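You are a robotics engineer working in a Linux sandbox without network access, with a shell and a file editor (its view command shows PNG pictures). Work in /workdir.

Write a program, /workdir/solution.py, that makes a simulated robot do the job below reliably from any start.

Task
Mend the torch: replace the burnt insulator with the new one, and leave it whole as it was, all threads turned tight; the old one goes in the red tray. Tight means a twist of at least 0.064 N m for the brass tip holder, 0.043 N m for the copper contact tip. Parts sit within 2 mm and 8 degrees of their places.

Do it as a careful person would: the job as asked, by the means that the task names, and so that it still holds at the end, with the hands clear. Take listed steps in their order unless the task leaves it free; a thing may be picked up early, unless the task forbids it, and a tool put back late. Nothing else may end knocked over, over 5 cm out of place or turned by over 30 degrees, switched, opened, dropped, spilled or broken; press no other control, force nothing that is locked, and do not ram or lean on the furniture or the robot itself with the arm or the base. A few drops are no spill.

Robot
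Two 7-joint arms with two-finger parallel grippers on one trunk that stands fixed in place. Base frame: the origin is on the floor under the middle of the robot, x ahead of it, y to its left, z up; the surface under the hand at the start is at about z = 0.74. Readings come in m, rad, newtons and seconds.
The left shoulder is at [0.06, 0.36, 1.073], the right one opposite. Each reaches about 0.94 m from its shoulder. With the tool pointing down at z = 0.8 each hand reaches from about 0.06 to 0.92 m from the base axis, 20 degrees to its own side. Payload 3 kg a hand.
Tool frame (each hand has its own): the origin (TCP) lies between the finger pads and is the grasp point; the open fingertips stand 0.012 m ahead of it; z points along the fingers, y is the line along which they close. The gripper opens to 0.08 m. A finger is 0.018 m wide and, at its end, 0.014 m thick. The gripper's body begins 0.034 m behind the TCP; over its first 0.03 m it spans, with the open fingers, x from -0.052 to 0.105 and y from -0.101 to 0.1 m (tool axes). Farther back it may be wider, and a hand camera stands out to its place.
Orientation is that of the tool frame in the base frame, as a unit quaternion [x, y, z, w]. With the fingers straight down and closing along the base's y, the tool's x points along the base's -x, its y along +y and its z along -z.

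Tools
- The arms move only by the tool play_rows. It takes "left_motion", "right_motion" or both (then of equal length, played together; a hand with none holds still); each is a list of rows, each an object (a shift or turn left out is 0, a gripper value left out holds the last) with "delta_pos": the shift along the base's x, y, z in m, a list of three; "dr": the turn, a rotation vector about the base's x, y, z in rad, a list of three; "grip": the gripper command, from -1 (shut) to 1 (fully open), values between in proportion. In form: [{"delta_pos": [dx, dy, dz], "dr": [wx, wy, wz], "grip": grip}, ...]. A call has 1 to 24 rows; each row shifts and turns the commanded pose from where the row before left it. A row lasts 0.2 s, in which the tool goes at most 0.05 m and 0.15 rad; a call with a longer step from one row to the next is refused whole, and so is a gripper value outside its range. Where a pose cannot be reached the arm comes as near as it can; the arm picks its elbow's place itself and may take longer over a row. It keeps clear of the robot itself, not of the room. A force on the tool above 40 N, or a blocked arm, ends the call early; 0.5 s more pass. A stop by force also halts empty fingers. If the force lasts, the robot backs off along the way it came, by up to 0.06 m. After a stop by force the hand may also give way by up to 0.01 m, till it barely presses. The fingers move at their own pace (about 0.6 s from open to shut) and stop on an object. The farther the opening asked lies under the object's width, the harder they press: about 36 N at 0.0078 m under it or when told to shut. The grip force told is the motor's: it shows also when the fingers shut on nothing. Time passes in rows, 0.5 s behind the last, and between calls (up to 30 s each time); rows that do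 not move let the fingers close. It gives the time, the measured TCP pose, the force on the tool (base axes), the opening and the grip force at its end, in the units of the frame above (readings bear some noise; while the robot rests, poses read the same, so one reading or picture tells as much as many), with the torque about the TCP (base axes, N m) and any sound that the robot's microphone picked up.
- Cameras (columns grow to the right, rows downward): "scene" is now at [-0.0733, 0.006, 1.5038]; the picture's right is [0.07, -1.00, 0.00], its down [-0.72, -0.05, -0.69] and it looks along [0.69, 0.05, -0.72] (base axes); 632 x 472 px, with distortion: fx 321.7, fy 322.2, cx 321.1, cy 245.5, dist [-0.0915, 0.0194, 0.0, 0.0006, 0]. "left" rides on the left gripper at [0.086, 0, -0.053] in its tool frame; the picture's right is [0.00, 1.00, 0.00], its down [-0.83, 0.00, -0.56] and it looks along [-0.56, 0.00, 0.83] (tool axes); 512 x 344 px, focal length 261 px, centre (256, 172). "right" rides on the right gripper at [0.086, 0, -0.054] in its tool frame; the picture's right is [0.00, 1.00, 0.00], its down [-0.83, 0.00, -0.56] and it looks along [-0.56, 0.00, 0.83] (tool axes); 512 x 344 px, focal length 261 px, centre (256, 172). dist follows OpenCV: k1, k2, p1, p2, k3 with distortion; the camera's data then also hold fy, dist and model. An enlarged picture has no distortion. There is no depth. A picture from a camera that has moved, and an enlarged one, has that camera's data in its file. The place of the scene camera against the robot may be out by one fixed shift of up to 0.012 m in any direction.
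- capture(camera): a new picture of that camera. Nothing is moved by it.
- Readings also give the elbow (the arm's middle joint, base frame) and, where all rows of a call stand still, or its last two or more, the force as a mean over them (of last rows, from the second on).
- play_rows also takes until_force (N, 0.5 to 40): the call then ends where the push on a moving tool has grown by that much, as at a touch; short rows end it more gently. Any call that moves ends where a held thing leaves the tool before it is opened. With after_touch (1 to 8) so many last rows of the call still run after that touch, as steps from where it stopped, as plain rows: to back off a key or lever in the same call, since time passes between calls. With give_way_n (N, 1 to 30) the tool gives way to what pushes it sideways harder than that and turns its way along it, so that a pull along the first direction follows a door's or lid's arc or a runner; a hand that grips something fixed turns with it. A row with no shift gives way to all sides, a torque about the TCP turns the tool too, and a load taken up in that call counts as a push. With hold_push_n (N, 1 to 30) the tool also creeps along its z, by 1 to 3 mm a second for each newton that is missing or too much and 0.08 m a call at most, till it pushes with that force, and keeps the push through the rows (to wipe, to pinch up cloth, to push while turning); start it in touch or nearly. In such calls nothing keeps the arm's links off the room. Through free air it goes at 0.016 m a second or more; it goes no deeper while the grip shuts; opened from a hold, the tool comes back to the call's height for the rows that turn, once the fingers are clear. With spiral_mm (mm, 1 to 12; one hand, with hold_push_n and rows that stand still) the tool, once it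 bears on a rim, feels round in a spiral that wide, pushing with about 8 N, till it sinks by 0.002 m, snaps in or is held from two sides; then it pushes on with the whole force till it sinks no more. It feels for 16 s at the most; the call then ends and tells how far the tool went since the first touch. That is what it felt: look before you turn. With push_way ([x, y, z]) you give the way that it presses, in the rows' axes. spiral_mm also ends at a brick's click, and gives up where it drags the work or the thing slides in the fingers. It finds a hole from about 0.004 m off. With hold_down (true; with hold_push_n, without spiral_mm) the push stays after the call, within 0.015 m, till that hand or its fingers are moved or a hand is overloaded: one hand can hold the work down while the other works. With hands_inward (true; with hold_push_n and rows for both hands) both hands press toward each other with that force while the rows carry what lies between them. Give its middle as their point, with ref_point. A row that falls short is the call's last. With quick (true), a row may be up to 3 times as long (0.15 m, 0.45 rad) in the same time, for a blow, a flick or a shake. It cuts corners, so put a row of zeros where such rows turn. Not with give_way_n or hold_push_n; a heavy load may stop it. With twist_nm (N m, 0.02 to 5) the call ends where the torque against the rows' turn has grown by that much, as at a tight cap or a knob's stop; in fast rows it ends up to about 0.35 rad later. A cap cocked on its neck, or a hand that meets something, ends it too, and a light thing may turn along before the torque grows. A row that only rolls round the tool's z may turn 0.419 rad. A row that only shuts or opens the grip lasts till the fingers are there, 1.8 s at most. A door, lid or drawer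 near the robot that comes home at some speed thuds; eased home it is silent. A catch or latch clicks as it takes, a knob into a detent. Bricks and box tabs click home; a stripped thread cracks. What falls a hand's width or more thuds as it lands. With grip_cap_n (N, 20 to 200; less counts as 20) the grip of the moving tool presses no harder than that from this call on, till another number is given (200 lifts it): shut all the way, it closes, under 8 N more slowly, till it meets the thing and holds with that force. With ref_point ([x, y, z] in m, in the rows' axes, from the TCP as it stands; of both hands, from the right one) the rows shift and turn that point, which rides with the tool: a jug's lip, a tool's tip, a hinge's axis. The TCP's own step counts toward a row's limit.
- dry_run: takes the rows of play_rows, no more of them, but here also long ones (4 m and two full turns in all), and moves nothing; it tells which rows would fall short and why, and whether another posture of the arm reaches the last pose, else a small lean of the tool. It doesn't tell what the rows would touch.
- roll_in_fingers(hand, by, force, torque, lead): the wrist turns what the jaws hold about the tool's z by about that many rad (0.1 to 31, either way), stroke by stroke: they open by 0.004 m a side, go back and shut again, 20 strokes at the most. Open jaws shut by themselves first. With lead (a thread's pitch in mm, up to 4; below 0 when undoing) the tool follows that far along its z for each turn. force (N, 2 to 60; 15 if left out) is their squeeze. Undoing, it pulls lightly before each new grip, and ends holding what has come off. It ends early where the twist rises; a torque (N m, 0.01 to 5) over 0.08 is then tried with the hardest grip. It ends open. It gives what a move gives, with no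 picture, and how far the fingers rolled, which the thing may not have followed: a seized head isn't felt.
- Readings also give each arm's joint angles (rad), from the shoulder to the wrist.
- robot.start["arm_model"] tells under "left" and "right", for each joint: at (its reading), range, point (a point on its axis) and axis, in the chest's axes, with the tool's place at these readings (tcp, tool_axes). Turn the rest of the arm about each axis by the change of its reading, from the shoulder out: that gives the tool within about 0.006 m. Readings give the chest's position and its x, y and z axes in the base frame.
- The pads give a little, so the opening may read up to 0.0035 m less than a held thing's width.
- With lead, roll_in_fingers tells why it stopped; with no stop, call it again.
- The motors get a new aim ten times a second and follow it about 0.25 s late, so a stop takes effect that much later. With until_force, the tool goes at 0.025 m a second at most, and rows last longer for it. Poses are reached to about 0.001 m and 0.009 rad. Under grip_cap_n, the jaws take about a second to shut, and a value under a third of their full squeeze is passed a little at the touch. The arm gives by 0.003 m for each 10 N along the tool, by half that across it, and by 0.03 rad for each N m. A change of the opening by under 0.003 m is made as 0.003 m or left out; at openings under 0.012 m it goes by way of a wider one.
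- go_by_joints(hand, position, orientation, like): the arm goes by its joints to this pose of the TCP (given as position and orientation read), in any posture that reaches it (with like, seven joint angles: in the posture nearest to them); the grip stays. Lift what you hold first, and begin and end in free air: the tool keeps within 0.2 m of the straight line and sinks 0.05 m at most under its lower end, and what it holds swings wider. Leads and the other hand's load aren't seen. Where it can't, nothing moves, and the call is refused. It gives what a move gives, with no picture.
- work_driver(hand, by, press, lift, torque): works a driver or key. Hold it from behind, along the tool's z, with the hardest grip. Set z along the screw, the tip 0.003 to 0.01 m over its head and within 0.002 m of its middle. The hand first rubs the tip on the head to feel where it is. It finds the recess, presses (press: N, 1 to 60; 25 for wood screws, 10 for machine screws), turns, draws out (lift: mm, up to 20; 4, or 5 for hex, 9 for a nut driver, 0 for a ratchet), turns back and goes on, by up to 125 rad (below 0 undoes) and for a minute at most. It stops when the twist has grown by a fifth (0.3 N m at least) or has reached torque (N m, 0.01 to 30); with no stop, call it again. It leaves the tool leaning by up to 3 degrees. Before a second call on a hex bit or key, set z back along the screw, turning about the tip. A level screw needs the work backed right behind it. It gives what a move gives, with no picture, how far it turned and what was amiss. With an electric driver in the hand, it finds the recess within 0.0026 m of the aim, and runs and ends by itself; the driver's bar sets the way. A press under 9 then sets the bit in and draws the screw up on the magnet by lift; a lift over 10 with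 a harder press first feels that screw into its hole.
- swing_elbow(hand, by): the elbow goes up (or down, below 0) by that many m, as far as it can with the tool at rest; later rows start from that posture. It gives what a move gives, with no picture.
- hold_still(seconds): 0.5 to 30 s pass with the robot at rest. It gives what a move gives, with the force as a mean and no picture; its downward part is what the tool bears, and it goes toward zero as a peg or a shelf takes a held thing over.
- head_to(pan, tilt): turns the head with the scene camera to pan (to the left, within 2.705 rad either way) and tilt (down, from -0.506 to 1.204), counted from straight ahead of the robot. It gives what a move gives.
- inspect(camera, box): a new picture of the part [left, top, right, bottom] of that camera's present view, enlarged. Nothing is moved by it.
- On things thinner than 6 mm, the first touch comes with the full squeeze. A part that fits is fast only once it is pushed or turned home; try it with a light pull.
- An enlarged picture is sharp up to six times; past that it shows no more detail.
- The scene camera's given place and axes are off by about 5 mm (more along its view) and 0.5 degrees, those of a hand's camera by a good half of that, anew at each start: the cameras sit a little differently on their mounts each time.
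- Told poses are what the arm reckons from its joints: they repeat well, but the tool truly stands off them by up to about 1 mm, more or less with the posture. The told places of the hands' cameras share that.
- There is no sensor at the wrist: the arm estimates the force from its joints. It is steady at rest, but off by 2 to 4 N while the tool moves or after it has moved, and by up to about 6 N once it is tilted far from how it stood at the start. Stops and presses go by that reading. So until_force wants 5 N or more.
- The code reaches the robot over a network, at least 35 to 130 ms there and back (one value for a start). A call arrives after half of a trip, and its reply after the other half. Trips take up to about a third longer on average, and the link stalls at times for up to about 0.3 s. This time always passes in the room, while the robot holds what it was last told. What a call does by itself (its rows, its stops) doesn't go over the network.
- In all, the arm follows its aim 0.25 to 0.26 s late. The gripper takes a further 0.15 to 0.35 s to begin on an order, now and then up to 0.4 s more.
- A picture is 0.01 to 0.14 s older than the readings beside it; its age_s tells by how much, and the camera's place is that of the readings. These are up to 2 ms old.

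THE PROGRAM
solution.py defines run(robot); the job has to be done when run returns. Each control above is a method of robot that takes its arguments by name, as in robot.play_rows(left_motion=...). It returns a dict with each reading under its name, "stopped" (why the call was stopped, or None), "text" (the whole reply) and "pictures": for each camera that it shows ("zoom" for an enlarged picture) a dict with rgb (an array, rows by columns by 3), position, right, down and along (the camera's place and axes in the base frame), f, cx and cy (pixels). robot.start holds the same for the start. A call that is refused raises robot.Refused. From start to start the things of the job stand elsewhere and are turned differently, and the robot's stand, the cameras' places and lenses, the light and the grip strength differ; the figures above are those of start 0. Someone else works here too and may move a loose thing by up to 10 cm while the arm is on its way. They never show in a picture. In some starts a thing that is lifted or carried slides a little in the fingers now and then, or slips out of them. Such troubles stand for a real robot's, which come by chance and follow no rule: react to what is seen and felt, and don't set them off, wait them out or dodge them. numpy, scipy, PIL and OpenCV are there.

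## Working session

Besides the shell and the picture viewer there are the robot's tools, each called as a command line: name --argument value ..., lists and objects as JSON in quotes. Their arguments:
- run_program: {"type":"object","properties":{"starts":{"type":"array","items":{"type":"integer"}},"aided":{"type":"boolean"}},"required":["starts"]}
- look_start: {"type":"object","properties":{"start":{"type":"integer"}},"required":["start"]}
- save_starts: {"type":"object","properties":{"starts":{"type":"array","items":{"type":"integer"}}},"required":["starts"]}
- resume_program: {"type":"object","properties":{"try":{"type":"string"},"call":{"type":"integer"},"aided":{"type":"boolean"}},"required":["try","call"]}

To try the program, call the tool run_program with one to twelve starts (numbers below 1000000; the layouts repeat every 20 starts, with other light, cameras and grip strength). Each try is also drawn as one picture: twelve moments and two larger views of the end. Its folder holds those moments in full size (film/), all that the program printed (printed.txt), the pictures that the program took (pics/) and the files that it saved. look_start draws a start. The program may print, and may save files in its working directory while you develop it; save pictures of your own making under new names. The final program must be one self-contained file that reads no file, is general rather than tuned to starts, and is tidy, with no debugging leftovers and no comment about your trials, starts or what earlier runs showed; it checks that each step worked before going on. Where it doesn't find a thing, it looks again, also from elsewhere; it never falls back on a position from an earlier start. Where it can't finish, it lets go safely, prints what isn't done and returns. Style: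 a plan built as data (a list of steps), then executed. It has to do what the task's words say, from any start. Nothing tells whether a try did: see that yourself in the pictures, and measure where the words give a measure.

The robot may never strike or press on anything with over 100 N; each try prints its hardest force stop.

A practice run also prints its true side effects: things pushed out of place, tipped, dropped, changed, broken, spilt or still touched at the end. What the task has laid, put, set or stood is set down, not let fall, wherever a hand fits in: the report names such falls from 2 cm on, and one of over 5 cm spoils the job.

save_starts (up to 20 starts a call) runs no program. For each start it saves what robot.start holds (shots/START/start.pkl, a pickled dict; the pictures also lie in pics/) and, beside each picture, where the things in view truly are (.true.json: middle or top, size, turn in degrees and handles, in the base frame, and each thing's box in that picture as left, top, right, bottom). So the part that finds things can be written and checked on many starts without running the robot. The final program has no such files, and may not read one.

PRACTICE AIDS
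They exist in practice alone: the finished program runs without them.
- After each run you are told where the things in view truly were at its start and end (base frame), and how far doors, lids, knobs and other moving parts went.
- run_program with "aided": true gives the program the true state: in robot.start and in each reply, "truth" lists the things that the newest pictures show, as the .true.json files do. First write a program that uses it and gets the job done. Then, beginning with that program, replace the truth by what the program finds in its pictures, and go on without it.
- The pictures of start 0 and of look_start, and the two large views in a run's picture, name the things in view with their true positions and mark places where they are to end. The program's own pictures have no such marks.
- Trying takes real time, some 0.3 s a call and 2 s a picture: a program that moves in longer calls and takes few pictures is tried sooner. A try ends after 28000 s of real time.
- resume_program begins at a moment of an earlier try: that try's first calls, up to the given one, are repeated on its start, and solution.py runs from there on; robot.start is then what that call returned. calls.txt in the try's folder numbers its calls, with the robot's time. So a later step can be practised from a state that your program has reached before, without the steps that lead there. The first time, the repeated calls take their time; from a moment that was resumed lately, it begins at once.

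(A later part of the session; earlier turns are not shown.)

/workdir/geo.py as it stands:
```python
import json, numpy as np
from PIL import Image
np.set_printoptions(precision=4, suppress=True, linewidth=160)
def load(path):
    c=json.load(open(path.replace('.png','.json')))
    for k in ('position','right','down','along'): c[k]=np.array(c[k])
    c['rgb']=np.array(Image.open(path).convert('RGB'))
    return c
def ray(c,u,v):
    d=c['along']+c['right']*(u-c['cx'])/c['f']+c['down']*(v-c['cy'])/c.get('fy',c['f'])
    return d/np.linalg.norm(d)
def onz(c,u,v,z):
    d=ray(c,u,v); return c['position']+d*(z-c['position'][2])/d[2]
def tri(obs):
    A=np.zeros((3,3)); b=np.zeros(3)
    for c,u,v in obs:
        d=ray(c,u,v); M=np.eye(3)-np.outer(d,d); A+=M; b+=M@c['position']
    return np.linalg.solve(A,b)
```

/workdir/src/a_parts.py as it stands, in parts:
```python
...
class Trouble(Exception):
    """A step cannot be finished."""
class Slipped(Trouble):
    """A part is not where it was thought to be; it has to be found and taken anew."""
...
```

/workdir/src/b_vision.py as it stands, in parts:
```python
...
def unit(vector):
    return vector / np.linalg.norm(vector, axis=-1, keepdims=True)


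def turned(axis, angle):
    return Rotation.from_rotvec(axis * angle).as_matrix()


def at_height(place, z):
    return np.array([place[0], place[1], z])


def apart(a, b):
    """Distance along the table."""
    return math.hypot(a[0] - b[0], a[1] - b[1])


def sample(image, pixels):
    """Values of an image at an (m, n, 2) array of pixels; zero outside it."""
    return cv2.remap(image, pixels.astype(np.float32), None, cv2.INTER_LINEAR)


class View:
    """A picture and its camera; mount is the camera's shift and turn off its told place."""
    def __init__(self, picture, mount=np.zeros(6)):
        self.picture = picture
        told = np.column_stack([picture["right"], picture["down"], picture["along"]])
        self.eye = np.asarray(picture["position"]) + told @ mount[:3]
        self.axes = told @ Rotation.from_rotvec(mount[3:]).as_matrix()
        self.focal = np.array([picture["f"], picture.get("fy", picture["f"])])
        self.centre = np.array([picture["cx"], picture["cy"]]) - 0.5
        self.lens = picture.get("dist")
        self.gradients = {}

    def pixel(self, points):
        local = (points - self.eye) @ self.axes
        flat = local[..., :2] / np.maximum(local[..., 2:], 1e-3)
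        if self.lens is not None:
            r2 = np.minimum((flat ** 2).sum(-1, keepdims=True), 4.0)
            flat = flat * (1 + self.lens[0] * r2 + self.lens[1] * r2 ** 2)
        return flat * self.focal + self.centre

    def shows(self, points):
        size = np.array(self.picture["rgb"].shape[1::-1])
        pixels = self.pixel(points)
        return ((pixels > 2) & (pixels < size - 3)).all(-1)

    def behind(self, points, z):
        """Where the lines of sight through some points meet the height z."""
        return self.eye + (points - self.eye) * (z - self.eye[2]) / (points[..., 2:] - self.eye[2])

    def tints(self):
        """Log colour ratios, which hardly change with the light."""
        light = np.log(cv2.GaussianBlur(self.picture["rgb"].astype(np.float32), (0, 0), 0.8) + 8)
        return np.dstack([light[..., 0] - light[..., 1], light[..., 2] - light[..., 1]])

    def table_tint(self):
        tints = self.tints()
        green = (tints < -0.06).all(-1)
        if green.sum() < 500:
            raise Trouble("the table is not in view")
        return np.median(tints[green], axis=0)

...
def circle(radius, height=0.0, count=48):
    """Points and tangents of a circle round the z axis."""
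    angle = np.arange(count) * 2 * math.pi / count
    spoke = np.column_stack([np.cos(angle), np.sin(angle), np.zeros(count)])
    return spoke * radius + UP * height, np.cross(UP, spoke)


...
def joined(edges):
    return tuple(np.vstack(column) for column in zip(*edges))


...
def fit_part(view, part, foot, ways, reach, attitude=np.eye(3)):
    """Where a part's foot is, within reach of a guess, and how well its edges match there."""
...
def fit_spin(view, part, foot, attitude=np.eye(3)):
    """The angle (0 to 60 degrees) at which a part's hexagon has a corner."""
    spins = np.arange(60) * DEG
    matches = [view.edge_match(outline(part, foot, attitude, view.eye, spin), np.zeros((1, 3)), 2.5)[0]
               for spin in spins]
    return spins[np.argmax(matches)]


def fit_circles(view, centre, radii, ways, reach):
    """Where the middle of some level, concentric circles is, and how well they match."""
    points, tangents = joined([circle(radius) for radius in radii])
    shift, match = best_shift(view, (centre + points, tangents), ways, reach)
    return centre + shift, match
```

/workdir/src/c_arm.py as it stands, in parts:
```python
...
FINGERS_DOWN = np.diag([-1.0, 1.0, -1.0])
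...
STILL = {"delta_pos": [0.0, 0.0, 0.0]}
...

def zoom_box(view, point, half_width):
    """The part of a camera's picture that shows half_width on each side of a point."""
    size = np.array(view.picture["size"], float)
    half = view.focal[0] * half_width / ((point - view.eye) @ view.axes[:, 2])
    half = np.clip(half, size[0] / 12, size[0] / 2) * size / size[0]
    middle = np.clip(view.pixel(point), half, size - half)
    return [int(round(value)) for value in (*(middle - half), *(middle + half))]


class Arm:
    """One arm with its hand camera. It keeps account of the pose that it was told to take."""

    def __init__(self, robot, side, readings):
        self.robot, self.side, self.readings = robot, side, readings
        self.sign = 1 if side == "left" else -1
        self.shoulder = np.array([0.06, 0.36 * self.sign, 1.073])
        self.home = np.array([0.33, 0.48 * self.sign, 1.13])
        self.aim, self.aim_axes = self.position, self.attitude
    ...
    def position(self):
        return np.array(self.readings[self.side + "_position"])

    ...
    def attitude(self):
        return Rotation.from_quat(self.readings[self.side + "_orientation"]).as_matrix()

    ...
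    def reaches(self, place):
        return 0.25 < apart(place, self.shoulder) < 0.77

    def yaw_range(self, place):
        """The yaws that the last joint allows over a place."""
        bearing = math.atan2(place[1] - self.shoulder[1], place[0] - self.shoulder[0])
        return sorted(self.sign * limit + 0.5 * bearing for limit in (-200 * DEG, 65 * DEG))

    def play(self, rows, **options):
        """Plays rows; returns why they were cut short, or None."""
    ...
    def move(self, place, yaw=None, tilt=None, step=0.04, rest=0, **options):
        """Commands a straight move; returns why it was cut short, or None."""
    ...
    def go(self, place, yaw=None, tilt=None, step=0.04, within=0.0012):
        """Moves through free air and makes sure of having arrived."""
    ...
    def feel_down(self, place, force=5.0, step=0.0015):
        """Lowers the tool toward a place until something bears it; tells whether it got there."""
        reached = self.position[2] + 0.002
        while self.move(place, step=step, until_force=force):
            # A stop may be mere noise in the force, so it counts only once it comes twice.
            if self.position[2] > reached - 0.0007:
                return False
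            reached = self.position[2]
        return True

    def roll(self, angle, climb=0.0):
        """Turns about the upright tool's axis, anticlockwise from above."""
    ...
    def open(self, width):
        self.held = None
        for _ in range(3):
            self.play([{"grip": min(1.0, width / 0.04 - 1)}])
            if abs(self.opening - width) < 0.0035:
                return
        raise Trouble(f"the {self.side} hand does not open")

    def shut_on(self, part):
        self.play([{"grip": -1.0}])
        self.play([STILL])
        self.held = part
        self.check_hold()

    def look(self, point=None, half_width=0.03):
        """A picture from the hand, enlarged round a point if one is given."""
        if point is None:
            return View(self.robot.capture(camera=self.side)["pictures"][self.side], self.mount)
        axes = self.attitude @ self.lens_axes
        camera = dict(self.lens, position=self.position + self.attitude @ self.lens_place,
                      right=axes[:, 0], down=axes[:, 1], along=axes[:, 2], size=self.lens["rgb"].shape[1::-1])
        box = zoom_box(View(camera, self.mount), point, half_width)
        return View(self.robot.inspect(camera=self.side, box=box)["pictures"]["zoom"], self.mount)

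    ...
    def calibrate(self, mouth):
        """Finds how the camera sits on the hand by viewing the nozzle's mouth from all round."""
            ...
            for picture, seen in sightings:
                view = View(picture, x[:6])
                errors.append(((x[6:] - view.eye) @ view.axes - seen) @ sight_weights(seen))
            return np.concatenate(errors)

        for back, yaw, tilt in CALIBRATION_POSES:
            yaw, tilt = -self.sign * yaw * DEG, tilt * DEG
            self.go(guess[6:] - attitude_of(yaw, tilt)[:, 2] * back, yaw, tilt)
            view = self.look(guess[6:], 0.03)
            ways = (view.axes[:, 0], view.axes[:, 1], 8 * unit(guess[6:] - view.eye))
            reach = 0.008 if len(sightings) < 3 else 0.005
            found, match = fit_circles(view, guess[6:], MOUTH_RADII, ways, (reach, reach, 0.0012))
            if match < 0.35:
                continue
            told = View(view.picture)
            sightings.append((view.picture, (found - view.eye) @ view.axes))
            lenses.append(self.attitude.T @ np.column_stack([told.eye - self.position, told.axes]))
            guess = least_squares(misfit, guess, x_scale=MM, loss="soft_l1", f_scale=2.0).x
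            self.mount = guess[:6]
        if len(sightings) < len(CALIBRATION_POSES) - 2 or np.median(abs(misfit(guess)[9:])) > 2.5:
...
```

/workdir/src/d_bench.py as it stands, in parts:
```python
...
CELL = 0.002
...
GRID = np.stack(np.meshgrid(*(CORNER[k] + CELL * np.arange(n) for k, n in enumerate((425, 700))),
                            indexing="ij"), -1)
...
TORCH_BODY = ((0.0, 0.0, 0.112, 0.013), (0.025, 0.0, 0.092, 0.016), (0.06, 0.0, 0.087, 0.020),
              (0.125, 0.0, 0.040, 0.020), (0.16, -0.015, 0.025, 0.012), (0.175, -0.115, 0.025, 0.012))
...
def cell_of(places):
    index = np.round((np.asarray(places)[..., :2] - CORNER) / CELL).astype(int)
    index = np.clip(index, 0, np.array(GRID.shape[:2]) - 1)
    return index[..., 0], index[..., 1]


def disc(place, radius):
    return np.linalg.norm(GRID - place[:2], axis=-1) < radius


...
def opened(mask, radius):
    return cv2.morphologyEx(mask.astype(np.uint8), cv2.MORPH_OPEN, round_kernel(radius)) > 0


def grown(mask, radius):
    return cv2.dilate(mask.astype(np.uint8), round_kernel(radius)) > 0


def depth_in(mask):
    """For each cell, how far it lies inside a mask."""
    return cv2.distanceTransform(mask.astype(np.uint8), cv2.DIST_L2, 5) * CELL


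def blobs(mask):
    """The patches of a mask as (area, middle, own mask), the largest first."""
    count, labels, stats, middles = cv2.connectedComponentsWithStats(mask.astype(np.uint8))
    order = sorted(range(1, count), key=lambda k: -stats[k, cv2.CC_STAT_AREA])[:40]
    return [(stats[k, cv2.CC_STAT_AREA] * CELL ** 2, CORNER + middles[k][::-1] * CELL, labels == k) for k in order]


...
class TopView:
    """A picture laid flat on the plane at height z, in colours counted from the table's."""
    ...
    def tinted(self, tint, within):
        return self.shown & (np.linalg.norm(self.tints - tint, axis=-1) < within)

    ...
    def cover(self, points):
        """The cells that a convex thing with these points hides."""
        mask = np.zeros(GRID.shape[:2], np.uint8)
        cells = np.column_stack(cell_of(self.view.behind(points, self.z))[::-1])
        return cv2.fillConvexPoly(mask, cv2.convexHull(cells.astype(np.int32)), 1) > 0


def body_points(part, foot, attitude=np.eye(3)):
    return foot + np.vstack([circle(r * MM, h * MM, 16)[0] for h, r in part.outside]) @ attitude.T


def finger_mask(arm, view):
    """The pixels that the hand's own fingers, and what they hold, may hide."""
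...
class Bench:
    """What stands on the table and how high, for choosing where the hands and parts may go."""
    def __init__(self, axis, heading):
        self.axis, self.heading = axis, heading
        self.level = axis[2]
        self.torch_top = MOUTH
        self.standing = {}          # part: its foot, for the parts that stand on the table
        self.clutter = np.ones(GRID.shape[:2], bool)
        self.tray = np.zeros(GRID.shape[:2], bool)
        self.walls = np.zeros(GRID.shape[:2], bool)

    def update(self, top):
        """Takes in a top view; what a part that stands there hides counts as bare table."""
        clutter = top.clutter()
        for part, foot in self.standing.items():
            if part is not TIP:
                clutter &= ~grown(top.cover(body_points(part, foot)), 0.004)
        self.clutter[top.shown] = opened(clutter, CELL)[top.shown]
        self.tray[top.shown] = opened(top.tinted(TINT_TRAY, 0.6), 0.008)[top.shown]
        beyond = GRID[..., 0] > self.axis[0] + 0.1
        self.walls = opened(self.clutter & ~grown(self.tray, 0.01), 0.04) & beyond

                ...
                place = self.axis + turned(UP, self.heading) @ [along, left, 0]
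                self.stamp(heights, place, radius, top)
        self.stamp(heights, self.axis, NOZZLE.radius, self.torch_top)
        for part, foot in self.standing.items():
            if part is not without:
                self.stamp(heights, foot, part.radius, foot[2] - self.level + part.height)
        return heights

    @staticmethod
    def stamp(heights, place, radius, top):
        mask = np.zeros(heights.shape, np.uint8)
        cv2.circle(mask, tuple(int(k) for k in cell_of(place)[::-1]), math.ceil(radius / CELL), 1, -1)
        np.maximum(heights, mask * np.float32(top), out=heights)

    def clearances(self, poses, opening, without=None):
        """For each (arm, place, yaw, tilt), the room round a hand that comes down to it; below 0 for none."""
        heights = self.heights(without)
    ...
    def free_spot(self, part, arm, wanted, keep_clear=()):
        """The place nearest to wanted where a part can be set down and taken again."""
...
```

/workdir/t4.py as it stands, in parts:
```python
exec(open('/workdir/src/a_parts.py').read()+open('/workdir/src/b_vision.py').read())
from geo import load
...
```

```bash
cd /workdir && python3 - <<'EOF'
import re
p='src/b_vision.py'; s=open(p).read()
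s=s.replace('''        self.lens = picture.get("dist")
''','''        self.size = np.array(picture["rgb"].shape[1::-1])
        self.lens = picture.get("dist")
''')
s=s.replace('''        size = np.array(self.picture["rgb"].shape[1::-1])
        pixels = self.pixel(points)
        return ((pixels > 2) & (pixels < size - 3)).all(-1)
''','''        pixels = self.pixel(points)
        return ((pixels > 2) & (pixels < self.size - 3)).all(-1)

    def box_round(self, point, half_width):
        """The part of the picture that shows half_width on each side of a point."""
        half = self.focal[0] * half_width / max((point - self.eye) @ self.axes[:, 2], 0.01)
        half = np.clip(half / self.size[0], 1 / 12, 1 / 2) * self.size
        middle = np.clip(self.pixel(point), half, self.size - half)
        return [int(round(value)) for value in (*(middle - half), *(middle + half))]
''')
s+='''

def tint_of(view, part, foot, attitude=np.eye(3)):
    """The colour on the side of a part that faces the camera."""
    heights = np.linspace(0.2, 0.8, 7) * part.height / MM
    rings = [circle(np.interp(h, *zip(*part.outside)) * MM, h * MM, 24) for h in heights]
    points, tangents = joined(rings)
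    points, normals = foot + points @ attitude.T, np.cross(tangents, UP) @ attitude.T
    facing = (normals * unit(view.eye - points)).sum(1)
    chosen = points[facing > 0.6 * facing.max()]
    return np.median(sample(view.tints(), view.pixel(chosen)[None])[0], axis=0)
'''
open(p,'w').write(s)

p='src/c_arm.py'; s=open(p).read()
a=s.index('def zoom_box'); b=s.index('class Arm:')
s=s[:a]+'''class Head:
    """The scene camera."""

    def __init__(self, robot):
        self.robot = robot
        self.view = View(robot.start["pictures"]["scene"])

    def look(self, point=None, half_width=0.03):
        """A picture, enlarged round a point if one is given."""
        if point is None:
            self.view = View(self.robot.capture(camera="scene")["pictures"]["scene"])
            return self.view
        box = self.view.box_round(point, half_width)
        return View(self.robot.inspect(camera="scene", box=box)["pictures"]["zoom"])


'''+s[b:]
s=s.replace('''right=axes[:, 0], down=axes[:, 1], along=axes[:, 2], size=self.lens["rgb"].shape[1::-1])
        box = zoom_box(View(camera, self.mount), point, half_width)''','''right=axes[:, 0], down=axes[:, 1], along=axes[:, 2])
        box = View(camera, self.mount).box_round(point, half_width)''')
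s=s.replace('''        """Lowers the tool toward a place until something bears it; tells whether it got there."""
        reached = self.position[2] + 0.002
        while self.move(place, step=step, until_force=force):
            # A stop may be mere noise in the force, so it counts only once it comes twice.
            if self.position[2] > reached - 0.0007:
                return False
            reached = self.position[2]
        return True
''','''        """Lowers the tool toward a place until something bears it; returns the height reached."""
        reached = math.inf
        # A stop may be mere noise in the force, so it counts only once it comes twice.
        while self.move(place, step=step, until_force=force) and self.position[2] < reached - 0.0007:
            reached = self.position[2]
        return self.position[2]
''')
s=s.replace('''            reach = 0.008 if len(sightings) < 3 else 0.005
''','''            reach = (0.025, 0.01, 0.008, 0.005)[min(len(sightings), 3)]
''').replace("view = self.look(guess[6:], 0.03)","view = self.look(guess[6:], 0.03 if sightings else 0.06)")
open(p,'w').write(s)

p='src/d_bench.py'; s=open(p).read()
a=s.index('    def update(self, top)'); b=s.index('    @staticmethod')
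s=s[:a]+'''    def torch_balls(self):
        """The torch and its stand as (place, radius, top) of many balls."""
        balls = [(self.axis, NOZZLE.radius, MOUTH)]
        for a, b in zip(TORCH_BODY, TORCH_BODY[1:]):
            for along, left, top, radius in np.linspace(a, b, 10):
                balls.append((self.axis + turned(UP, self.heading) @ [along, left, 0], radius, top))
        return balls

    def update(self, top):
        """Takes in a top view; what a part that stands there hides counts as bare table."""
        clutter, shown = top.clutter(), top.shown.copy()
        for part, foot in self.standing.items():
            if part is not TIP:
                clutter &= ~grown(top.cover(body_points(part, foot)), 0.004)
        for place, radius, height in self.torch_balls():
            shown &= ~top.cover(place + np.vstack([circle(radius + 0.004, h, 12)[0] for h in (0, height)]))
        self.clutter[shown] = opened(clutter, CELL)[shown]
        self.tray[shown] = opened(top.tinted(TINT_TRAY, 0.6), 0.008)[shown]
        beyond = GRID[..., 0] > self.axis[0] + 0.1
        self.walls = opened(self.clutter & ~grown(self.tray, 0.01), 0.04) & beyond

    def heights(self, without=None):
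        """The height of everything over the table, but for one part."""
        heights = np.where(self.clutter, TRAY_RIM + 0.002, 0.0).astype(np.float32)
        heights[depth_in(self.tray) > 0.014] = 0.0
        heights += np.minimum(depth_in(self.walls) * 3, 0.3)
        for ball in self.torch_balls():
            self.stamp(heights, *ball)
        for part, foot in self.standing.items():
            if part is not without:
                self.stamp(heights, foot, part.radius, foot[2] - self.level + part.height)
        return heights

'''+s[b:]
s=s.replace("        self.torch_top = MOUTH\n","")
open(p,'w').write(s)
EOF
cat > src/e_job.py <<'EOF'


# ---------------------------------------------------------------- the job

TRAVEL = 0.265          # the TCP over the table on its way from place to place
GOOD_MATCH = 0.25
ATTEMPTS = 5
NUDGES = np.array([(0, 0), (1, 0), (-1, 0), (0, 1), (0, -1), (2, 0), (-2, 0)]) * MM


def hover(part):
    """The TCP over a part's foot when the open fingers are just clear of it."""
    return part.height + FINGERTIP + 0.012


def off_by(angle, period):
    """How far an angle is from the nearest multiple of period."""
    return (angle + period / 2) % period - period / 2


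class Job:
    """The steps of the repair, and what is known of where each part is."""

    def __init__(self, robot):
        readings = dict(robot.start)
        self.head = Head(robot)
        self.left, self.right = self.arms = Arm(robot, "left", readings), Arm(robot, "right", readings)
        self.stack = [BURNT, SPACER, HOLDER, DIFFUSER, TIP, NOZZLE]     # what is on the torch
        self.bench = None
        self.block = None

    # ------------------------------------------------------------ getting about

    def park(self, arm):
        if apart(arm.aim, arm.home) > 0.01:
            arm.rise(ROUGH_TABLE + TRAVEL + 0.04)
            arm.go(arm.home, 0.0, 0.0)

    def park_hands(self):
        for arm in self.arms:
            self.park(arm)

    def travel(self, arm, place, yaw):
        """Takes a hand to a place from above, with the other hand out of the way."""
        self.park(self.right if arm is self.left else self.left)
        if apart(arm.aim, place) > 0.015 or abs(yaw - arm.yaw) > 0.02:
            height = arm.axis[2] + TRAVEL + (0.025 if arm.held is NOZZLE else 0.0)
            arm.rise(height)
            arm.go(at_height(place, max(height, place[2])), yaw, 0.0)
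        if np.linalg.norm(arm.aim - place) > 0.002:
            arm.go(place, yaw, step=0.03)

    def arm_for(self, place):
        """The left arm does the work wherever it reaches with ease."""
        for arm in self.arms:
            if arm.reaches(place):
                return arm
        return min(self.arms, key=lambda arm: apart(place, arm.shoulder))

    def best_yaw(self, arm, place, opening, part, spin=None):
        """The yaw that leaves most room round the hand at a place; on a hexagon's flats if spin is given."""
        low, high = arm.yaw_range(place)
        yaws = np.arange(-16, 17) * 15 * DEG if spin is None else spin + np.arange(-5, 5) * 60 * DEG
        yaws = yaws[(yaws > low) & (yaws < high)]
        room = self.bench.clearances([(arm, place, yaw, 0.0) for yaw in yaws], opening, part)
        if room.max() < 0:
            raise Trouble(f"there is no room for the hand at the {part.name}")
        return yaws[np.argmax(room - 0.001 * abs(yaws))]

    # ------------------------------------------------------------ looking round

    def lookouts(self):
        """Cameras that overlook the table, one after another."""
        yield self.head
        for arm in self.arms:
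            arm.go(np.array([0.36, 0.12 * arm.sign, 1.25]), 0.0, 0.0)
            yield arm
            self.park(arm)

    def find_torch(self):
        """Finds the blue stand and the nozzle next to it, then calibrates each hand there."""
        stand, foot = self.sight_torch()
        mouth = foot + UP * NOZZLE.height
        for arm in self.arms:
            self.park_hands()
            arm.calibrate(mouth)
            mouth = arm.axis + UP * MOUTH
            arm.tint = arm.look().table_tint()
        self.bench = Bench(self.left.axis, math.atan2(*(stand - foot[:2])[::-1]))

    def sight_torch(self):
        for camera in self.lookouts():
            view = camera.look()
            top = TopView(view, ROUGH_TABLE + 0.01, view.table_tint())
            table = grown(opened(top.tinted((0, 0), 0.16), 0.02), 0.05)
            for area, stand, _ in blobs(opened(top.tinted(TINT_STAND, 0.5) & table, 0.004))[:3]:
                if area < 0.001:
                    break
                guess = at_height(stand, ROUGH_TABLE + NOZZLE.seat)
                foot, match = fit_part(camera.look(guess + UP * 0.04, 0.17), NOZZLE, guess, (AHEAD, LEFT), 0.11)
                if match > GOOD_MATCH:
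                    return stand, foot
        raise Trouble("the torch is not to be seen")

    def glance(self, arm):
        """Brings the map of the bench up to date with what a hand sees from where it is."""
        view = arm.look()
        top = TopView(view, arm.axis[2] + 0.004, arm.tint, finger_mask(arm, view))
        self.bench.update(top)
        return top

    def survey(self):
        """Maps the bench from either side of the torch; returns the top views."""
        tops = []
        for arm in sorted(self.arms, key=lambda arm: apart(arm.aim, arm.home), reverse=True):
            self.travel(arm, arm.axis + [-0.17, 0.1 * arm.sign, 0.42], 0.0)
            tops.append(self.glance(arm))
        return tops

    def map_bench(self):
        """Makes sure, before anything is taken apart, that the things the job needs are there."""
        for top in self.survey():
            for area, middle, _ in blobs(opened(top.tinted(TINT_BLOCK, 0.25), 0.008))[:1]:
                if 0.001 < area < 0.005:
                    self.block = at_height(middle, self.bench.level + BLOCK_TOP)
        if self.block is None or not self.bench.tray.any():
            raise Trouble("the wooden block or the red tray is not to be seen")
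        self.search(NEW)

    def sight(self, arm, part, foot, ways, reach):
        """The foot of an upright part near a guess, or None; also the picture."""
        view = arm.look(foot + UP * part.height / 2, 0.012 + np.max(reach) + 0.7 * part.height)
        found, match = fit_part(view, part, foot, ways, reach)
        tint = tint_of(view, part, found) - arm.tint
        note("sight", part, found, match=match, tint=tint, view=view, moved=found - foot)
        return (found if match > GOOD_MATCH * 0.8 else None), view

    def sight_on_torch(self, arm, part):
        """Where a part's foot is on the torch's axis, or None; also the picture."""
        seat = arm.axis + UP * part.seat
        self.travel(arm, arm.axis + UP * (max(part.seat + hover(part), STUD_TOP + 0.024) + 0.006), arm.yaw)
        return self.sight(arm, part, seat + UP * 0.002, (UP,), 0.004)

    def search(self, part):
        """Finds a part anywhere on the table."""
        self.bench.standing.pop(part, None)
        for top in self.survey():
            for area, middle, _ in blobs(top.tinted(part.tint, 0.35))[:4]:
                if not 4e-5 < area < 0.004:
                    continue
                arm = self.arm_for(middle)
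                guess = at_height(middle, arm.axis[2])
                self.travel(arm, guess + UP * TRAVEL, 0.0)
                foot, _ = self.sight(arm, part, guess, (AHEAD, LEFT), 0.02)
                if foot is not None:
                    self.bench.standing[part] = foot
                    self.glance(arm)
                    return
        raise Trouble(f"the {part.name} is not to be found")

    # ------------------------------------------------------------ on the table

    def pick_up(self, part):
        """Takes a part from the table or the block; returns the arm that holds it."""
        if part not in self.bench.standing:
            self.search(part)
        foot = self.bench.standing[part]
        arm, opening = self.arm_for(foot), part.width + 0.014
        yaw = self.best_yaw(arm, foot + UP * part.grip, opening, part)
        arm.open(opening)
        for above, reach in ((0.05, 0.012), (0.0, 0.004)):
            self.travel(arm, foot + UP * (hover(part) + above), yaw)
            foot, view = self.sight(arm, part, foot, (AHEAD, LEFT), reach)
            if foot is None:
                raise Slipped(f"the {part.name} is no longer where it stood")
        if part is TIP:
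            yaw += off_by(fit_spin(view, part, foot) - yaw, 60 * DEG)
        arm.go(foot + UP * hover(part), yaw)
        self.close_in(arm, part, foot)
        del self.bench.standing[part]
        arm.move(arm.aim + UP * 0.012, step=0.004)
        return arm

    def close_in(self, arm, part, foot):
        """Lowers the open fingers round a part and grips it."""
        if arm.feel_down(foot + UP * part.grip, 8.0, 0.004) > foot[2] + part.grip + 0.002:
            raise Slipped(f"something is in the way of the fingers at the {part.name}")
        arm.go(foot + UP * part.grip, within=0.0005)
        seen, _ = self.sight(arm, part, foot, (AHEAD, LEFT), 0.003)
        if seen is None or apart(seen, foot) > 0.002:
            raise Slipped(f"the {part.name} is not between the fingers")
        arm.shut_on(part)

    def let_go(self, arm, part):
        """Opens the hand on a part that is borne, and draws it clear."""
        arm.open(part.width + 0.014)
        arm.go(arm.aim + UP * (hover(part) - part.grip + 0.006), step=0.01)

    def set_down(self, arm, part, foot):
        """Lowers the held part until the surface at foot bears it, and lets go."""
        arm.go(foot + UP * (part.grip + 0.012), step=0.02)
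        if arm.feel_down(foot + UP * (part.grip - 0.008)) > foot[2] + part.grip + 0.008:
            raise Trouble(f"something is in the way under the {part.name}")
        foot = at_height(arm.position, foot[2])
        self.let_go(arm, part)
        foot, _ = self.sight(arm, part, foot, (AHEAD, LEFT), 0.006)
        if foot is None:
            raise Slipped(f"the {part.name} does not stand where it was put")
        self.bench.standing[part] = foot

    def put_on_table(self, arm, part):
        side = (-0.12, 0.33) if part is NOZZLE else (-0.11, 0.1)
        wanted = arm.axis + [side[0], side[1] * arm.sign, 0]
        foot = self.bench.free_spot(part, arm, wanted, keep_clear=[self.block])
        yaw = self.best_yaw(arm, foot + UP * part.grip, part.width + 0.014, part)
        self.travel(arm, foot + UP * (part.grip + 0.06), yaw)
        self.set_down(arm, part, foot)

    def put_in_tray(self, arm, part):
        depth = depth_in(self.bench.tray)
        foot = at_height(GRID[depth > depth.max() - 0.004].mean(0), arm.axis[2] + TRAY_FLOOR)
        yaw = self.best_yaw(arm, foot + UP * part.grip, part.width + 0.014, part)
        self.travel(arm, foot + UP * (part.grip + 0.06), yaw)
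        self.set_down(arm, part, foot)

    def put_in_block(self, arm, part):
        """Stands the contact tip in a hole of the wooden block."""
        yaw = self.best_yaw(arm, self.block + UP * (part.grip - 0.006), part.width + 0.014, part)
        hole = self.block
        for above, reach in ((0.06, 0.025), (0.015, 0.003)):
            self.travel(arm, hole + UP * (part.grip + above), yaw)
            view = arm.look(hole, reach + 0.02)
            hole, match = fit_circles(view, hole, (3.7 * MM,), (AHEAD, LEFT), reach)
            note("hole", None, hole, match=match, view=view)
            if match < GOOD_MATCH:
                raise Trouble("the holes in the wooden block are not to be seen")
        foot = hole - UP * 0.006
        self.insert(arm, part, foot, hole[2], 0.002)
        self.let_go(arm, part)
        foot, _ = self.sight(arm, part, foot, (AHEAD, LEFT), 0.003)
        if foot is None:
            raise Slipped(f"the {part.name} does not stand in the block")
        self.bench.standing[part] = foot

    # ------------------------------------------------------------ on the torch

    def in_hand(self, arm, part):
        """The held part's foot in the tool's frame."""
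        axes = arm.attitude
        foot = arm.position + axes[:, 2] * part.grip
        view = arm.look(foot + UP * part.height / 2, 0.016 + 0.7 * part.height)
        found, match = fit_part(view, part, foot, axes.T[:2], (0.004, 0.001), axes @ FINGERS_DOWN)
        note("in hand", part, found, match=match, view=view, moved=axes.T @ (found - foot))
        return axes.T @ (found - arm.position)

    def insert(self, arm, part, foot, entry, slack):
        """Feels the held part's foot past the height entry, until it is within slack of foot."""
        arm.go(at_height(foot, entry + part.grip + 0.006), step=0.01)
        offset = self.in_hand(arm, part)
        for nudge in NUDGES:
            goal = foot + arm.attitude[:, :2] @ nudge
            arm.go(at_height(goal - arm.attitude @ offset, entry + part.grip + 0.003), within=0.0004)
            reached = arm.feel_down(at_height(arm.aim, foot[2] + part.grip - 0.003)) - part.grip
            note("insert", part, foot, short=reached - foot[2], force=arm.force)
            if reached < foot[2] + slack:
                return
            arm.move(at_height(arm.aim, entry + part.grip + 0.006), step=0.003)
        raise Trouble(f"the {part.name} does not go in")

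    def stroke_from(self, arm, spin, way):
        """The first and last yaw of the longest stroke with the jaws on a hexagon's flats."""
        low, high = arm.yaw_range(arm.axis)
        yaws = spin + np.arange(-6, 6) * 60 * DEG
        yaws = yaws[(yaws > low) & (yaws < high)]
        return (yaws[0], yaws[-1])[::way]

    def grip_on_torch(self, arm, part, way):
        """Grips a part on the torch, a threaded one so that it can be turned that way (1 undoes)."""
        arm.open(part.width + 0.014)
        foot, view = self.sight_on_torch(arm, part)
        if foot is None:
            raise Slipped(f"the {part.name} is not on the torch")
        if part.pitch:
            first, _ = self.stroke_from(arm, fit_spin(view, part, foot), way)
            arm.roll(first - arm.yaw)
        arm.go(at_height(foot, arm.aim[2]))
        self.close_in(arm, part, foot)

    def regrip(self, arm, part, yaw):
        """Takes a new grip on a part that its thread holds."""
        place = at_height(arm.axis, arm.position[2])
        arm.open(part.width + 0.012)
        arm.roll(yaw - arm.yaw)
        arm.go(place, within=0.0005)
        arm.shut_on(part)

    def is_free(self, arm):
        """Tells by a light pull whether the held part is off its thread."""
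        arm.play([STILL])
        start = arm.position[2]
        arm.move(at_height(arm.aim, start + 0.003), rest=2)
        rise = arm.position[2] - start
        note("pull", arm.held, arm.position, rise=rise, force=arm.force)
        if rise < 0.0017:
            arm.move(at_height(arm.aim, start))
        return rise >= 0.0017

    def unscrew(self, arm, part):
        first, last = self.stroke_from(arm, arm.yaw, 1)
        for _ in range(math.ceil(2 * THREAD_TURNS * 2 * math.pi / (last - first))):
            angle = last - arm.yaw
            arm.roll(angle, part.pitch * angle / (2 * math.pi))
            if self.is_free(arm):
                return
            self.regrip(arm, part, first)
        raise Trouble(f"the {part.name} does not come undone")

    def screw_down(self, arm, part):
        """Turns a part whose thread has bitten until it stops and the jaws give on it."""
        first, last = self.stroke_from(arm, arm.yaw, -1)
        for _ in range(math.ceil(2 * THREAD_TURNS * 2 * math.pi / (first - last))):
            self.regrip(arm, part, first)
            if (self.jaws_ride_up if part is TIP else self.pads_slip)(arm, part, last):
                return
        raise Trouble(f"the {part.name} does not come tight")

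    def jaws_ride_up(self, arm, part, last):
        """One stroke, ended where the hexagon stands and pries the jaws apart."""
        opening = arm.opening
        while arm.yaw > last + 0.01:
            arm.roll(-15 * DEG, -part.pitch / 24)
            if arm.opening > opening + 0.0006:
                note("ride", part, arm.position, opening=arm.opening - opening, yaw=arm.yaw / DEG)
                return True
        return False

    def pads_slip(self, arm, part, last):
        """One stroke; tells whether the hexagon stood still under the pads in the last of it."""
        spins = []
        for angle in (last + 30 * DEG - arm.yaw, -30 * DEG):
            arm.roll(angle, part.pitch * angle / (2 * math.pi))
            foot, view = self.sight(arm, part, at_height(arm.axis, arm.position[2] - part.grip), (UP,), 0.003)
            if foot is None or foot[2] > arm.axis[2] + part.seat + part.pitch:
                return False
            spins.append(fit_spin(view, part, foot))
        note("spins", part, foot, spins=np.array(spins) / DEG)
        return abs(off_by(spins[1] - spins[0], 60 * DEG)) < 8 * DEG

    def start_thread(self, arm, part):
        """Sets the held part on its thread and turns it until the thread has bitten."""
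        start = arm.axis + UP * (part.seat + THREAD_TURNS * part.pitch)
        for _ in range(3):
            first, last = self.stroke_from(arm, arm.yaw, -1)
            arm.rise(start[2] + part.grip + 0.01)
            arm.roll(first - arm.yaw)
            self.insert(arm, part, start, start[2] + 0.002, 0.002)
            arm.roll(last - first, part.pitch * (last - first) / (2 * math.pi) - 0.001)
            if not self.is_free(arm):
                return
        raise Trouble(f"the thread of the {part.name} does not bite")

    def stack_top(self):
        return max([STUD_TOP] + [part.seat + part.height for part in self.stack])

    # ------------------------------------------------------------ the steps

    def take_off(self, part):
        """Takes a part off the torch and puts it aside."""
        if part in self.stack:
            arm = self.right if part is BURNT else self.left
            self.travel(arm, arm.axis + UP * TRAVEL, 0.0)
            self.grip_on_torch(arm, part, 1)
            if part.pitch:
                self.unscrew(arm, part)
            self.stack.remove(part)
            clear = at_height(arm.aim, arm.axis[2] + self.stack_top() + part.grip + 0.008)
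            if arm.move(clear, step=0.004):
                raise Trouble(f"the {part.name} does not come off")
        else:
            arm = self.pick_up(part)
        {BURNT: self.put_in_tray, TIP: self.put_in_block}.get(part, self.put_on_table)(arm, part)

    def put_on(self, part):
        """Puts a part on the torch and makes it fast."""
        arm = self.pick_up(part)
        entry = arm.axis[2] + self.stack_top()
        self.travel(arm, at_height(arm.axis, entry + part.grip + 0.02), arm.yaw)
        seat = arm.axis + UP * part.seat
        if part.pitch:
            self.start_thread(arm, part)
            self.screw_down(arm, part)
        elif part is NOZZLE:
            self.insert(arm, part, seat, entry, 0.02)
            for _ in range(3):
                arm.move(at_height(arm.aim, seat[2] + part.grip - 0.01), step=0.002, until_force=28)
                note("push", part, arm.position - UP * part.grip, force=arm.force, text=arm.readings["text"][-200:])
                if arm.position[2] < seat[2] + part.grip + 0.001:
                    break
        else:
            self.insert(arm, part, seat, entry, 0.002)
        self.stack.append(part)
        self.let_go(arm, part)
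        foot, _ = self.sight_on_torch(arm, part)
        if foot is None or foot[2] > seat[2] + 0.001:
            raise Slipped(f"the {part.name} is not in its seat")


PLAN = (
    ("clear the view", Job.park_hands, ()),
    ("find the torch", Job.find_torch, ()),
    ("map the bench", Job.map_bench, ()),
    ("pull off the nozzle", Job.take_off, (NOZZLE,)),
    ("unscrew the contact tip", Job.take_off, (TIP,)),
    ("lift off the diffuser", Job.take_off, (DIFFUSER,)),
    ("unscrew the tip holder", Job.take_off, (HOLDER,)),
    ("lift off the spacer", Job.take_off, (SPACER,)),
    ("put the burnt insulator in the tray", Job.take_off, (BURNT,)),
    ("fit the new insulator", Job.put_on, (NEW,)),
    ("fit the spacer", Job.put_on, (SPACER,)),
    ("screw the tip holder tight", Job.put_on, (HOLDER,)),
    ("fit the diffuser", Job.put_on, (DIFFUSER,)),
    ("screw the contact tip tight", Job.put_on, (TIP,)),
    ("push the nozzle on", Job.put_on, (NOZZLE,)),
    ("take the hands away", Job.park_hands, ()),
)


def run(robot):
    job = Job(robot)
    for number, (title, step, parts) in enumerate(PLAN):
        try:
            note("step", None, None, title=title, job=job)
            step(job, *parts)
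        except (Trouble, robot.Refused) as trouble:
            print(f"Stopped: {trouble}. Not done:", "; ".join(title for title, _, _ in PLAN[number:]))
            return
    print("The torch is mended.")
EOF
cat > src/z_dev.py <<'EOF'


# ================= development tail =================
import pickle as _pk, time as _tm
from PIL import Image as _Im, ImageDraw as _Dr
np.set_printoptions(precision=2, suppress=True, linewidth=200)
class _Spy:
    def __init__(s, robot): s._r = robot; s.truth = {}; s.n = 0; s.t = 0; s.take(robot.start)
    def take(s, r):
        for t in r.get('truth') or []: s.truth[t['name']] = t
        s.fresh = [t['name'] for t in r.get('truth') or []]
        s.t = r.get('time_s', s.t)
    def __getattr__(s, k):
        a = getattr(s._r, k)
        if k in ('start', 'Refused') or not callable(a): return a
        def f(**kw):
            r = a(**kw); s.n += 1; s.take(r)
            for line in r['text'].split('\n'):
                if 'heard' in line: print(f'   [{s.n}] {line[:100]}')
            if r.get('stopped') and 'until_force' not in kw: print(f'   [{s.n}] STOP', str(r['stopped'])[:140])
            return r
        return f
_S = {}
_KEY = {'burnt': 'burnt', 'new i': 'new ins', 'blue ': 'spacer', 'white': 'diffuser', 'brass': 'holder', 'coppe': 'contact tip', 'silve': 'nozzle'}
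def note(what, part, place, view=None, job=None, **k):
    spy = _S['spy']
    if job is not None:
        _S['job'] = job
        print(f"== [{spy.n}] t={spy.t} {k['title']}")
        if job.bench is not None:
            st = {a: {x: y for x, y in vars(getattr(job, a)).items() if x not in ('robot', 'readings', 'lens')} for a in ('left', 'right')}
            st['job'] = {x: y for x, y in vars(job).items() if x not in ('head', 'left', 'right', 'arms', 'bench')}
            st['bench'] = dict(vars(job.bench))
            _pk.dump(_plain(st), open(f'state_{spy.n:04d}.pkl', 'wb'))
            h = job.bench.heights()
            im = np.dstack([np.where(job.bench.tray, 255, np.minimum(h * 1500, 255)), np.where(h > 0, 80 + np.minimum(h * 800, 175), 0), job.bench.walls * 160]).astype(np.uint8)
            _Im.fromarray(im[::-1, ::-1]).save(f'map_{spy.n:04d}.png')
        return
    s = f"[{spy.n}] {what} {part.name.split()[-1][:6] if part else ''}"
    if place is not None: s += ' @' + str(np.round(np.array(place) * 1e3, 1))
    if part is not None and view is not None:
        for n in spy.fresh:
            if _KEY[part.name[:5]] in n and 'centre' in spy.truth[n]:
                t = spy.truth[n]
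                s += f" err={np.round((place + UP * part.height / 2 - t['centre']) * 1e3, 1)} tilt={t['tilt']} yaw={t['yaw']}"
    for a, b in k.items():
        if a in ('moved', 'short', 'rise', 'opening'): b = np.array(b) * 1e3
        s += f' {a}={b if isinstance(b, str) else np.round(b, 2)}'
    print(s)
def _plain(x):
    if isinstance(x, Part): return 'PART:' + x.name
    if isinstance(x, dict): return {_plain(a): _plain(b) for a, b in x.items()}
    if isinstance(x, list): return [_plain(a) for a in x]
    return x
_run = run
def run(robot):
    _S['spy'] = spy = _Spy(robot)
    try:
        _run(spy)
    finally:
        print('calls', spy.n, 'time', spy.t)
EOF
cat > build.sh <<'EOF'
#!/bin/bash
cd /workdir; cat src/[a-y]_*.py src/z_dev.py > solution.py; python3 -c "import solution"
EOF
chmod +x build.sh; ./build.sh; wc -l solution.py
```

```text
1233 solution.py
```

run_program --starts '[0]' --aided true

```text
start 0: the program ran to its end; ended at 88 s after 65 calls; force stops 0; side effects: none; picture: runs/015_start0/film.png
truly, at the start (base frame, m): new insulator middle [0.547, 0.158, 0.746], turned 47.0 degrees; copper contact tip middle [0.55, 0.02, 0.927], turned -90.0 degrees; silver nozzle middle [0.55, 0.02, 0.897], turned -90.0 degrees; mig scrap top [0.537, -0.125, 0.744], turned 152.0 degrees; red tray middle [0.537, -0.125, 0.752], turned 152.0 degrees; grooved yellow roller middle [0.525, 0.33, 0.746], turned -90.0 degrees; grooved yellow roller middle [0.593, 0.33, 0.746], turned -90.0 degrees; plain black roller middle [0.525, 0.4, 0.746], turned -90.0 degrees
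truly, at the end (base frame, m): new insulator middle [0.547, 0.158, 0.746], turned 47.0 degrees; copper contact tip middle [0.55, 0.02, 0.927], turned -90.0 degrees; silver nozzle middle [0.55, 0.02, 0.897], turned -90.0 degrees; mig scrap top [0.537, -0.125, 0.744], turned 152.0 degrees; long plain rib middle [0.602, -0.49, 0.77], turned -90.0 degrees
== [0] t=0.0 clear the view
== [2] t=4.7 find the torch
== [58] t=77.8 map the bench
Stopped: the wooden block or the red tray is not to be seen. Not done: map the bench; pull off the nozzle; unscrew the contact tip; lift off the diffuser; unscrew the tip holder; lift off the spacer; put the burnt insulator in the tray; fit the new insulator; fit the spacer; screw the tip holder tight; fit the diffuser; screw the contact tip tight; push the nozzle on; take the hands away
calls 65 time 87.9
```

```bash
cd /workdir && ls runs/015_start0 runs/015_start0/pics | tail -42 | tr '\n' ' '; cat > t5.py <<'EOF'
import sys,glob
sys.path.insert(0,'/workdir')
from solution import *
from geo import load
from PIL import Image
d=sys.argv[1]
fs=[f for f in sorted(glob.glob(d+'/pics/*.png')) if ('left' in f or 'right' in f) and '000_' not in f]
ims=[]
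for f in fs[-2:]:
    v=View(load(f)); t=v.table_tint(); print(f,t)
    top=TopView(v,0.744,t)
    for name,p in (('block',(0.589,0.195)),('tray',(0.537,-0.125)),('new',(0.547,0.158)),('stand',(0.63,0.05))):
        print(name, top.tints[cell_of(np.array(p))])
    for a,m,_ in blobs(opened(top.tinted(TINT_BLOCK,0.25),0.008))[:3]: print('blk',a,m)
    for a,m,_ in blobs(opened(top.tinted(TINT_TRAY,0.6),0.008))[:3]: print('tray',a,m)
    im=np.dstack([top.clutter()*120+top.tinted(TINT_BLOCK,0.25)*135,top.tinted(TINT_TRAY,.6)*255,top.shown*100]).astype(np.uint8)[::-1,::-1]
    ims.append(np.hstack([cv2.resize(v.picture['rgb'],(633,425)),im]))
Image.fromarray(np.vstack(ims)).save('pics/m.png')
EOF
python3 t5.py runs/015_start0
```

```text
020_zoom.json 020_zoom.png 023_zoom.json 023_zoom.png 025_zoom.json 025_zoom.png 028_zoom.json 028_zoom.png 030_zoom.json 030_zoom.png 033_zoom.json 033_zoom.png 035_left.json 035_left.png 041_zoom.json 041_zoom.png 044_zoom.json 044_zoom.png 046_zoom.json 046_zoom.png 049_zoom.json 049_zoom.png 051_zoom.json 051_zoom.png 053_zoom.json 053_zoom.png 056_zoom.json 056_zoom.png 059_zoom.json 059_zoom.png 062_zoom.json 062_zoom.png 064_zoom.json 064_zoom.png 067_zoom.json 067_zoom.png 069_right.json 069_right.png 071_right.json 071_right.png 077_left.json 077_left.png runs/015_start0/pics/071_right.png [-0.16   -0.3527]
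block [ 0.4635 -0.3756]
tray [ 1.4757 -0.0947]
new [-0.592  -0.2786]
stand [0.1996 0.0089]
tray 0.013576 [ 0.5451 -0.1209]
tray 0.0006079999999999999 [0.6644 0.4054]
tray 0.00045999999999999996 [0.6678 0.4791]
runs/015_start0/pics/077_left.png [-0.1554 -0.3624]
block [ 0.4793 -0.3786]
tray [ 1.5533 -0.1561]
new [-0.5506 -0.2364]
stand [-0.2194  0.8209]
tray 0.013843999999999999 [ 0.5437 -0.1252]
tray 0.00034399999999999996 [0.6654 0.4009]
tray 0.00034399999999999996 [0.6654 0.4709]
```

View /workdir/pics/m.png

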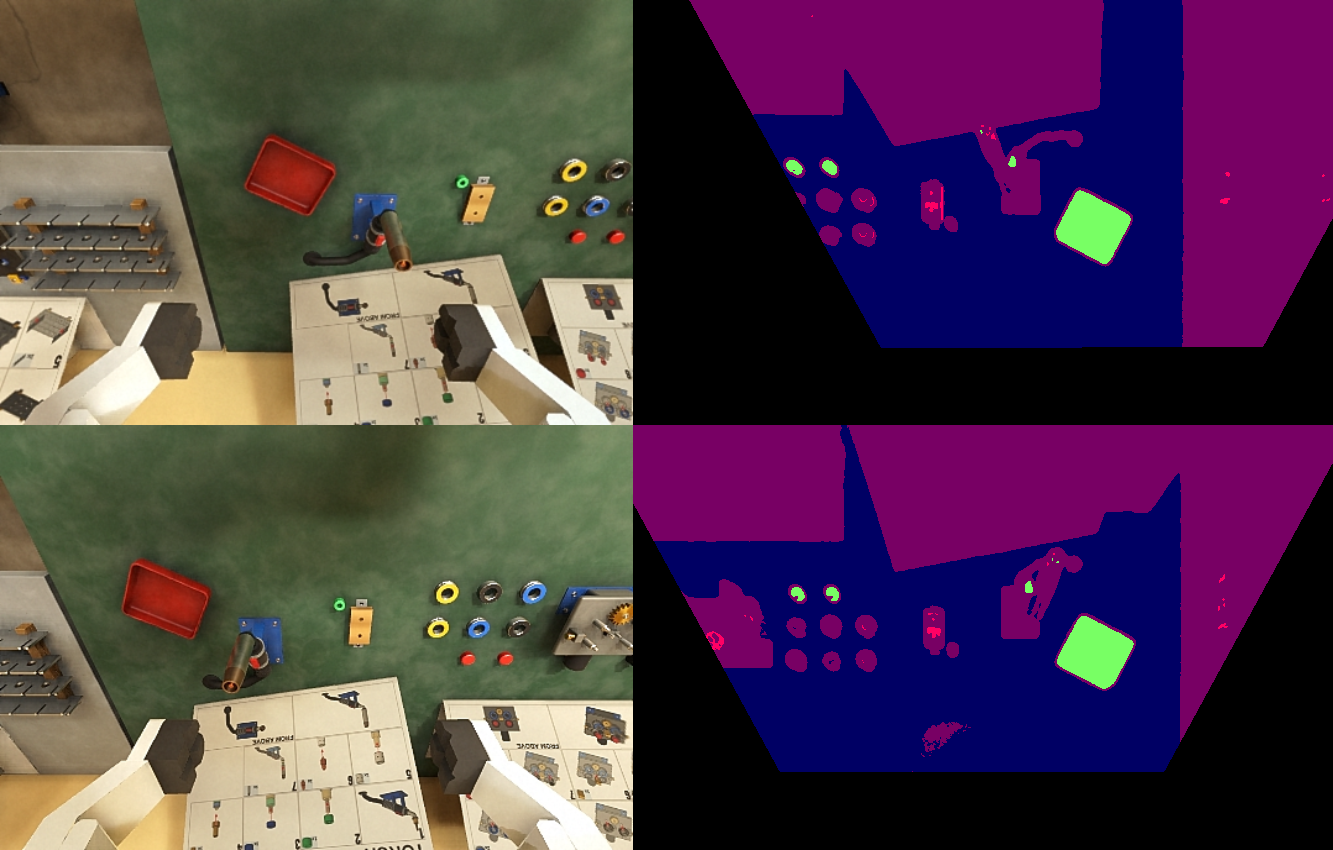

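```bash
cd /workdir && cat > t6.py <<'EOF'
import sys,glob,json
sys.path.insert(0,'/workdir')
from solution import *
from geo import load
np.set_printoptions(precision=2,suppress=True)
for s in range(20):
    th=json.load(open(f'shots/{s}/pics/000_scene.true.json'))['things']
    ax=[t for t in th if 'nozzle' in t['name']]
    if not ax: continue
    ax=np.array(ax[0]['centre'])
    out=f'{s:2d}'
    for cam in ('left','right'):
        v=View(load(f'shots/{s}/pics/000_{cam}.png')); t=v.table_tint()
        top=TopView(v,0.752,t)
        m=(abs(GRID[...,0]-ax[0]-.039)<.024)&(abs(GRID[...,1]-ax[1]-.175)<.009)&top.shown
        if m.sum()>50: out+=f' {cam} {np.percentile(top.tints[m],[15,50,85],axis=0).T.ravel()}'
    print(out)
v=View(load('runs/015_start0/pics/077_left.png')); top=TopView(v,0.752,v.table_tint())
m=(abs(GRID[...,0]-.589)<.024)&(abs(GRID[...,1]-.195)<.009)
print(np.percentile(top.tints[m],[15,50,85],axis=0).T.ravel())
c=top.clutter()&disc(np.array([.375,.17]),.05); print('shadow',np.percentile(top.tints[c],[15,50,85],axis=0).T.ravel())
print(v.picture['rgb'][20:60,290:350].mean((0,1)), v.picture['rgb'][100:120,250:350].mean((0,1)))
EOF
python3 t6.py
```

```text
 0 left [ 0.48  0.51  0.55 -0.46 -0.4  -0.36] right [ 0.45  0.47  0.51 -0.44 -0.37 -0.34]
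 1 left [ 0.5   0.53  0.55 -0.45 -0.39 -0.36] right [ 0.44  0.46  0.5  -0.41 -0.34 -0.31]
 2 left [ 0.41  0.44  0.48 -0.32 -0.27 -0.25] right [ 0.41  0.44  0.48 -0.38 -0.31 -0.17]
 3 left [ 0.51  0.53  0.56 -0.46 -0.4  -0.36] right [ 0.46  0.49  0.53 -0.44 -0.38 -0.34]
 4 left [ 0.5   0.52  0.55 -0.45 -0.39 -0.36]
 5 left [ 0.47  0.49  0.52 -0.43 -0.36 -0.32] right [ 0.38  0.44  0.49 -0.39 -0.34 -0.31]
 6 left [ 0.49  0.51  0.53 -0.41 -0.37 -0.33] right [ 0.48  0.5   0.53 -0.39 -0.35 -0.3 ]
 7 left [ 0.48  0.5   0.53 -0.44 -0.38 -0.34] right [ 0.48  0.51  0.54 -0.44 -0.37 -0.33]
 8 left [ 0.47  0.5   0.52 -0.38 -0.33 -0.29]
 9 left [ 0.41  0.44  0.48 -0.39 -0.31 -0.29]
10 left [ 0.45  0.49  0.52 -0.38 -0.33 -0.28] right [ 0.43  0.46  0.49 -0.38 -0.32 -0.29]
11 left [ 0.48  0.5   0.53 -0.41 -0.36 -0.31] right [ 0.45  0.47  0.52 -0.41 -0.36 -0.25]
12 left [ 0.5   0.52  0.55 -0.45 -0.4  -0.36] right [ 0.46  0.48  0.52 -0.44 -0.37 -0.34]
13 left [ 0.45  0.49  0.52 -0.39 -0.34 -0.3 ] right [ 0.43  0.47  0.51 -0.39 -0.34 -0.3 ]
14 left [ 0.46  0.49  0.52 -0.42 -0.36 -0.32] right [ 0.42  0.45  0.48 -0.38 -0.32 -0.29]
15 left [ 0.49  0.51  0.55 -0.43 -0.38 -0.35]
16 left [ 0.43  0.47  0.49 -0.41 -0.35 -0.33]
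17 left [ 0.45  0.49  0.52 -0.39 -0.34 -0.27] right [ 0.39  0.44  0.48 -0.39 -0.33 -0.3 ]
18 left [ 0.48  0.5   0.53 -0.41 -0.35 -0.31]
19 left [ 0.43  0.46  0.5  -0.41 -0.35 -0.31] right [ 0.42  0.46  0.48 -0.38 -0.33 -0.31]
[ 0.41  0.44  0.48 -0.36 -0.3  -0.26]
shadow [ 0.07  0.1   0.13 -0.16 -0.14 -0.12]
[62.79 70.16 41.73] [78.18 92.76 60.61]
```

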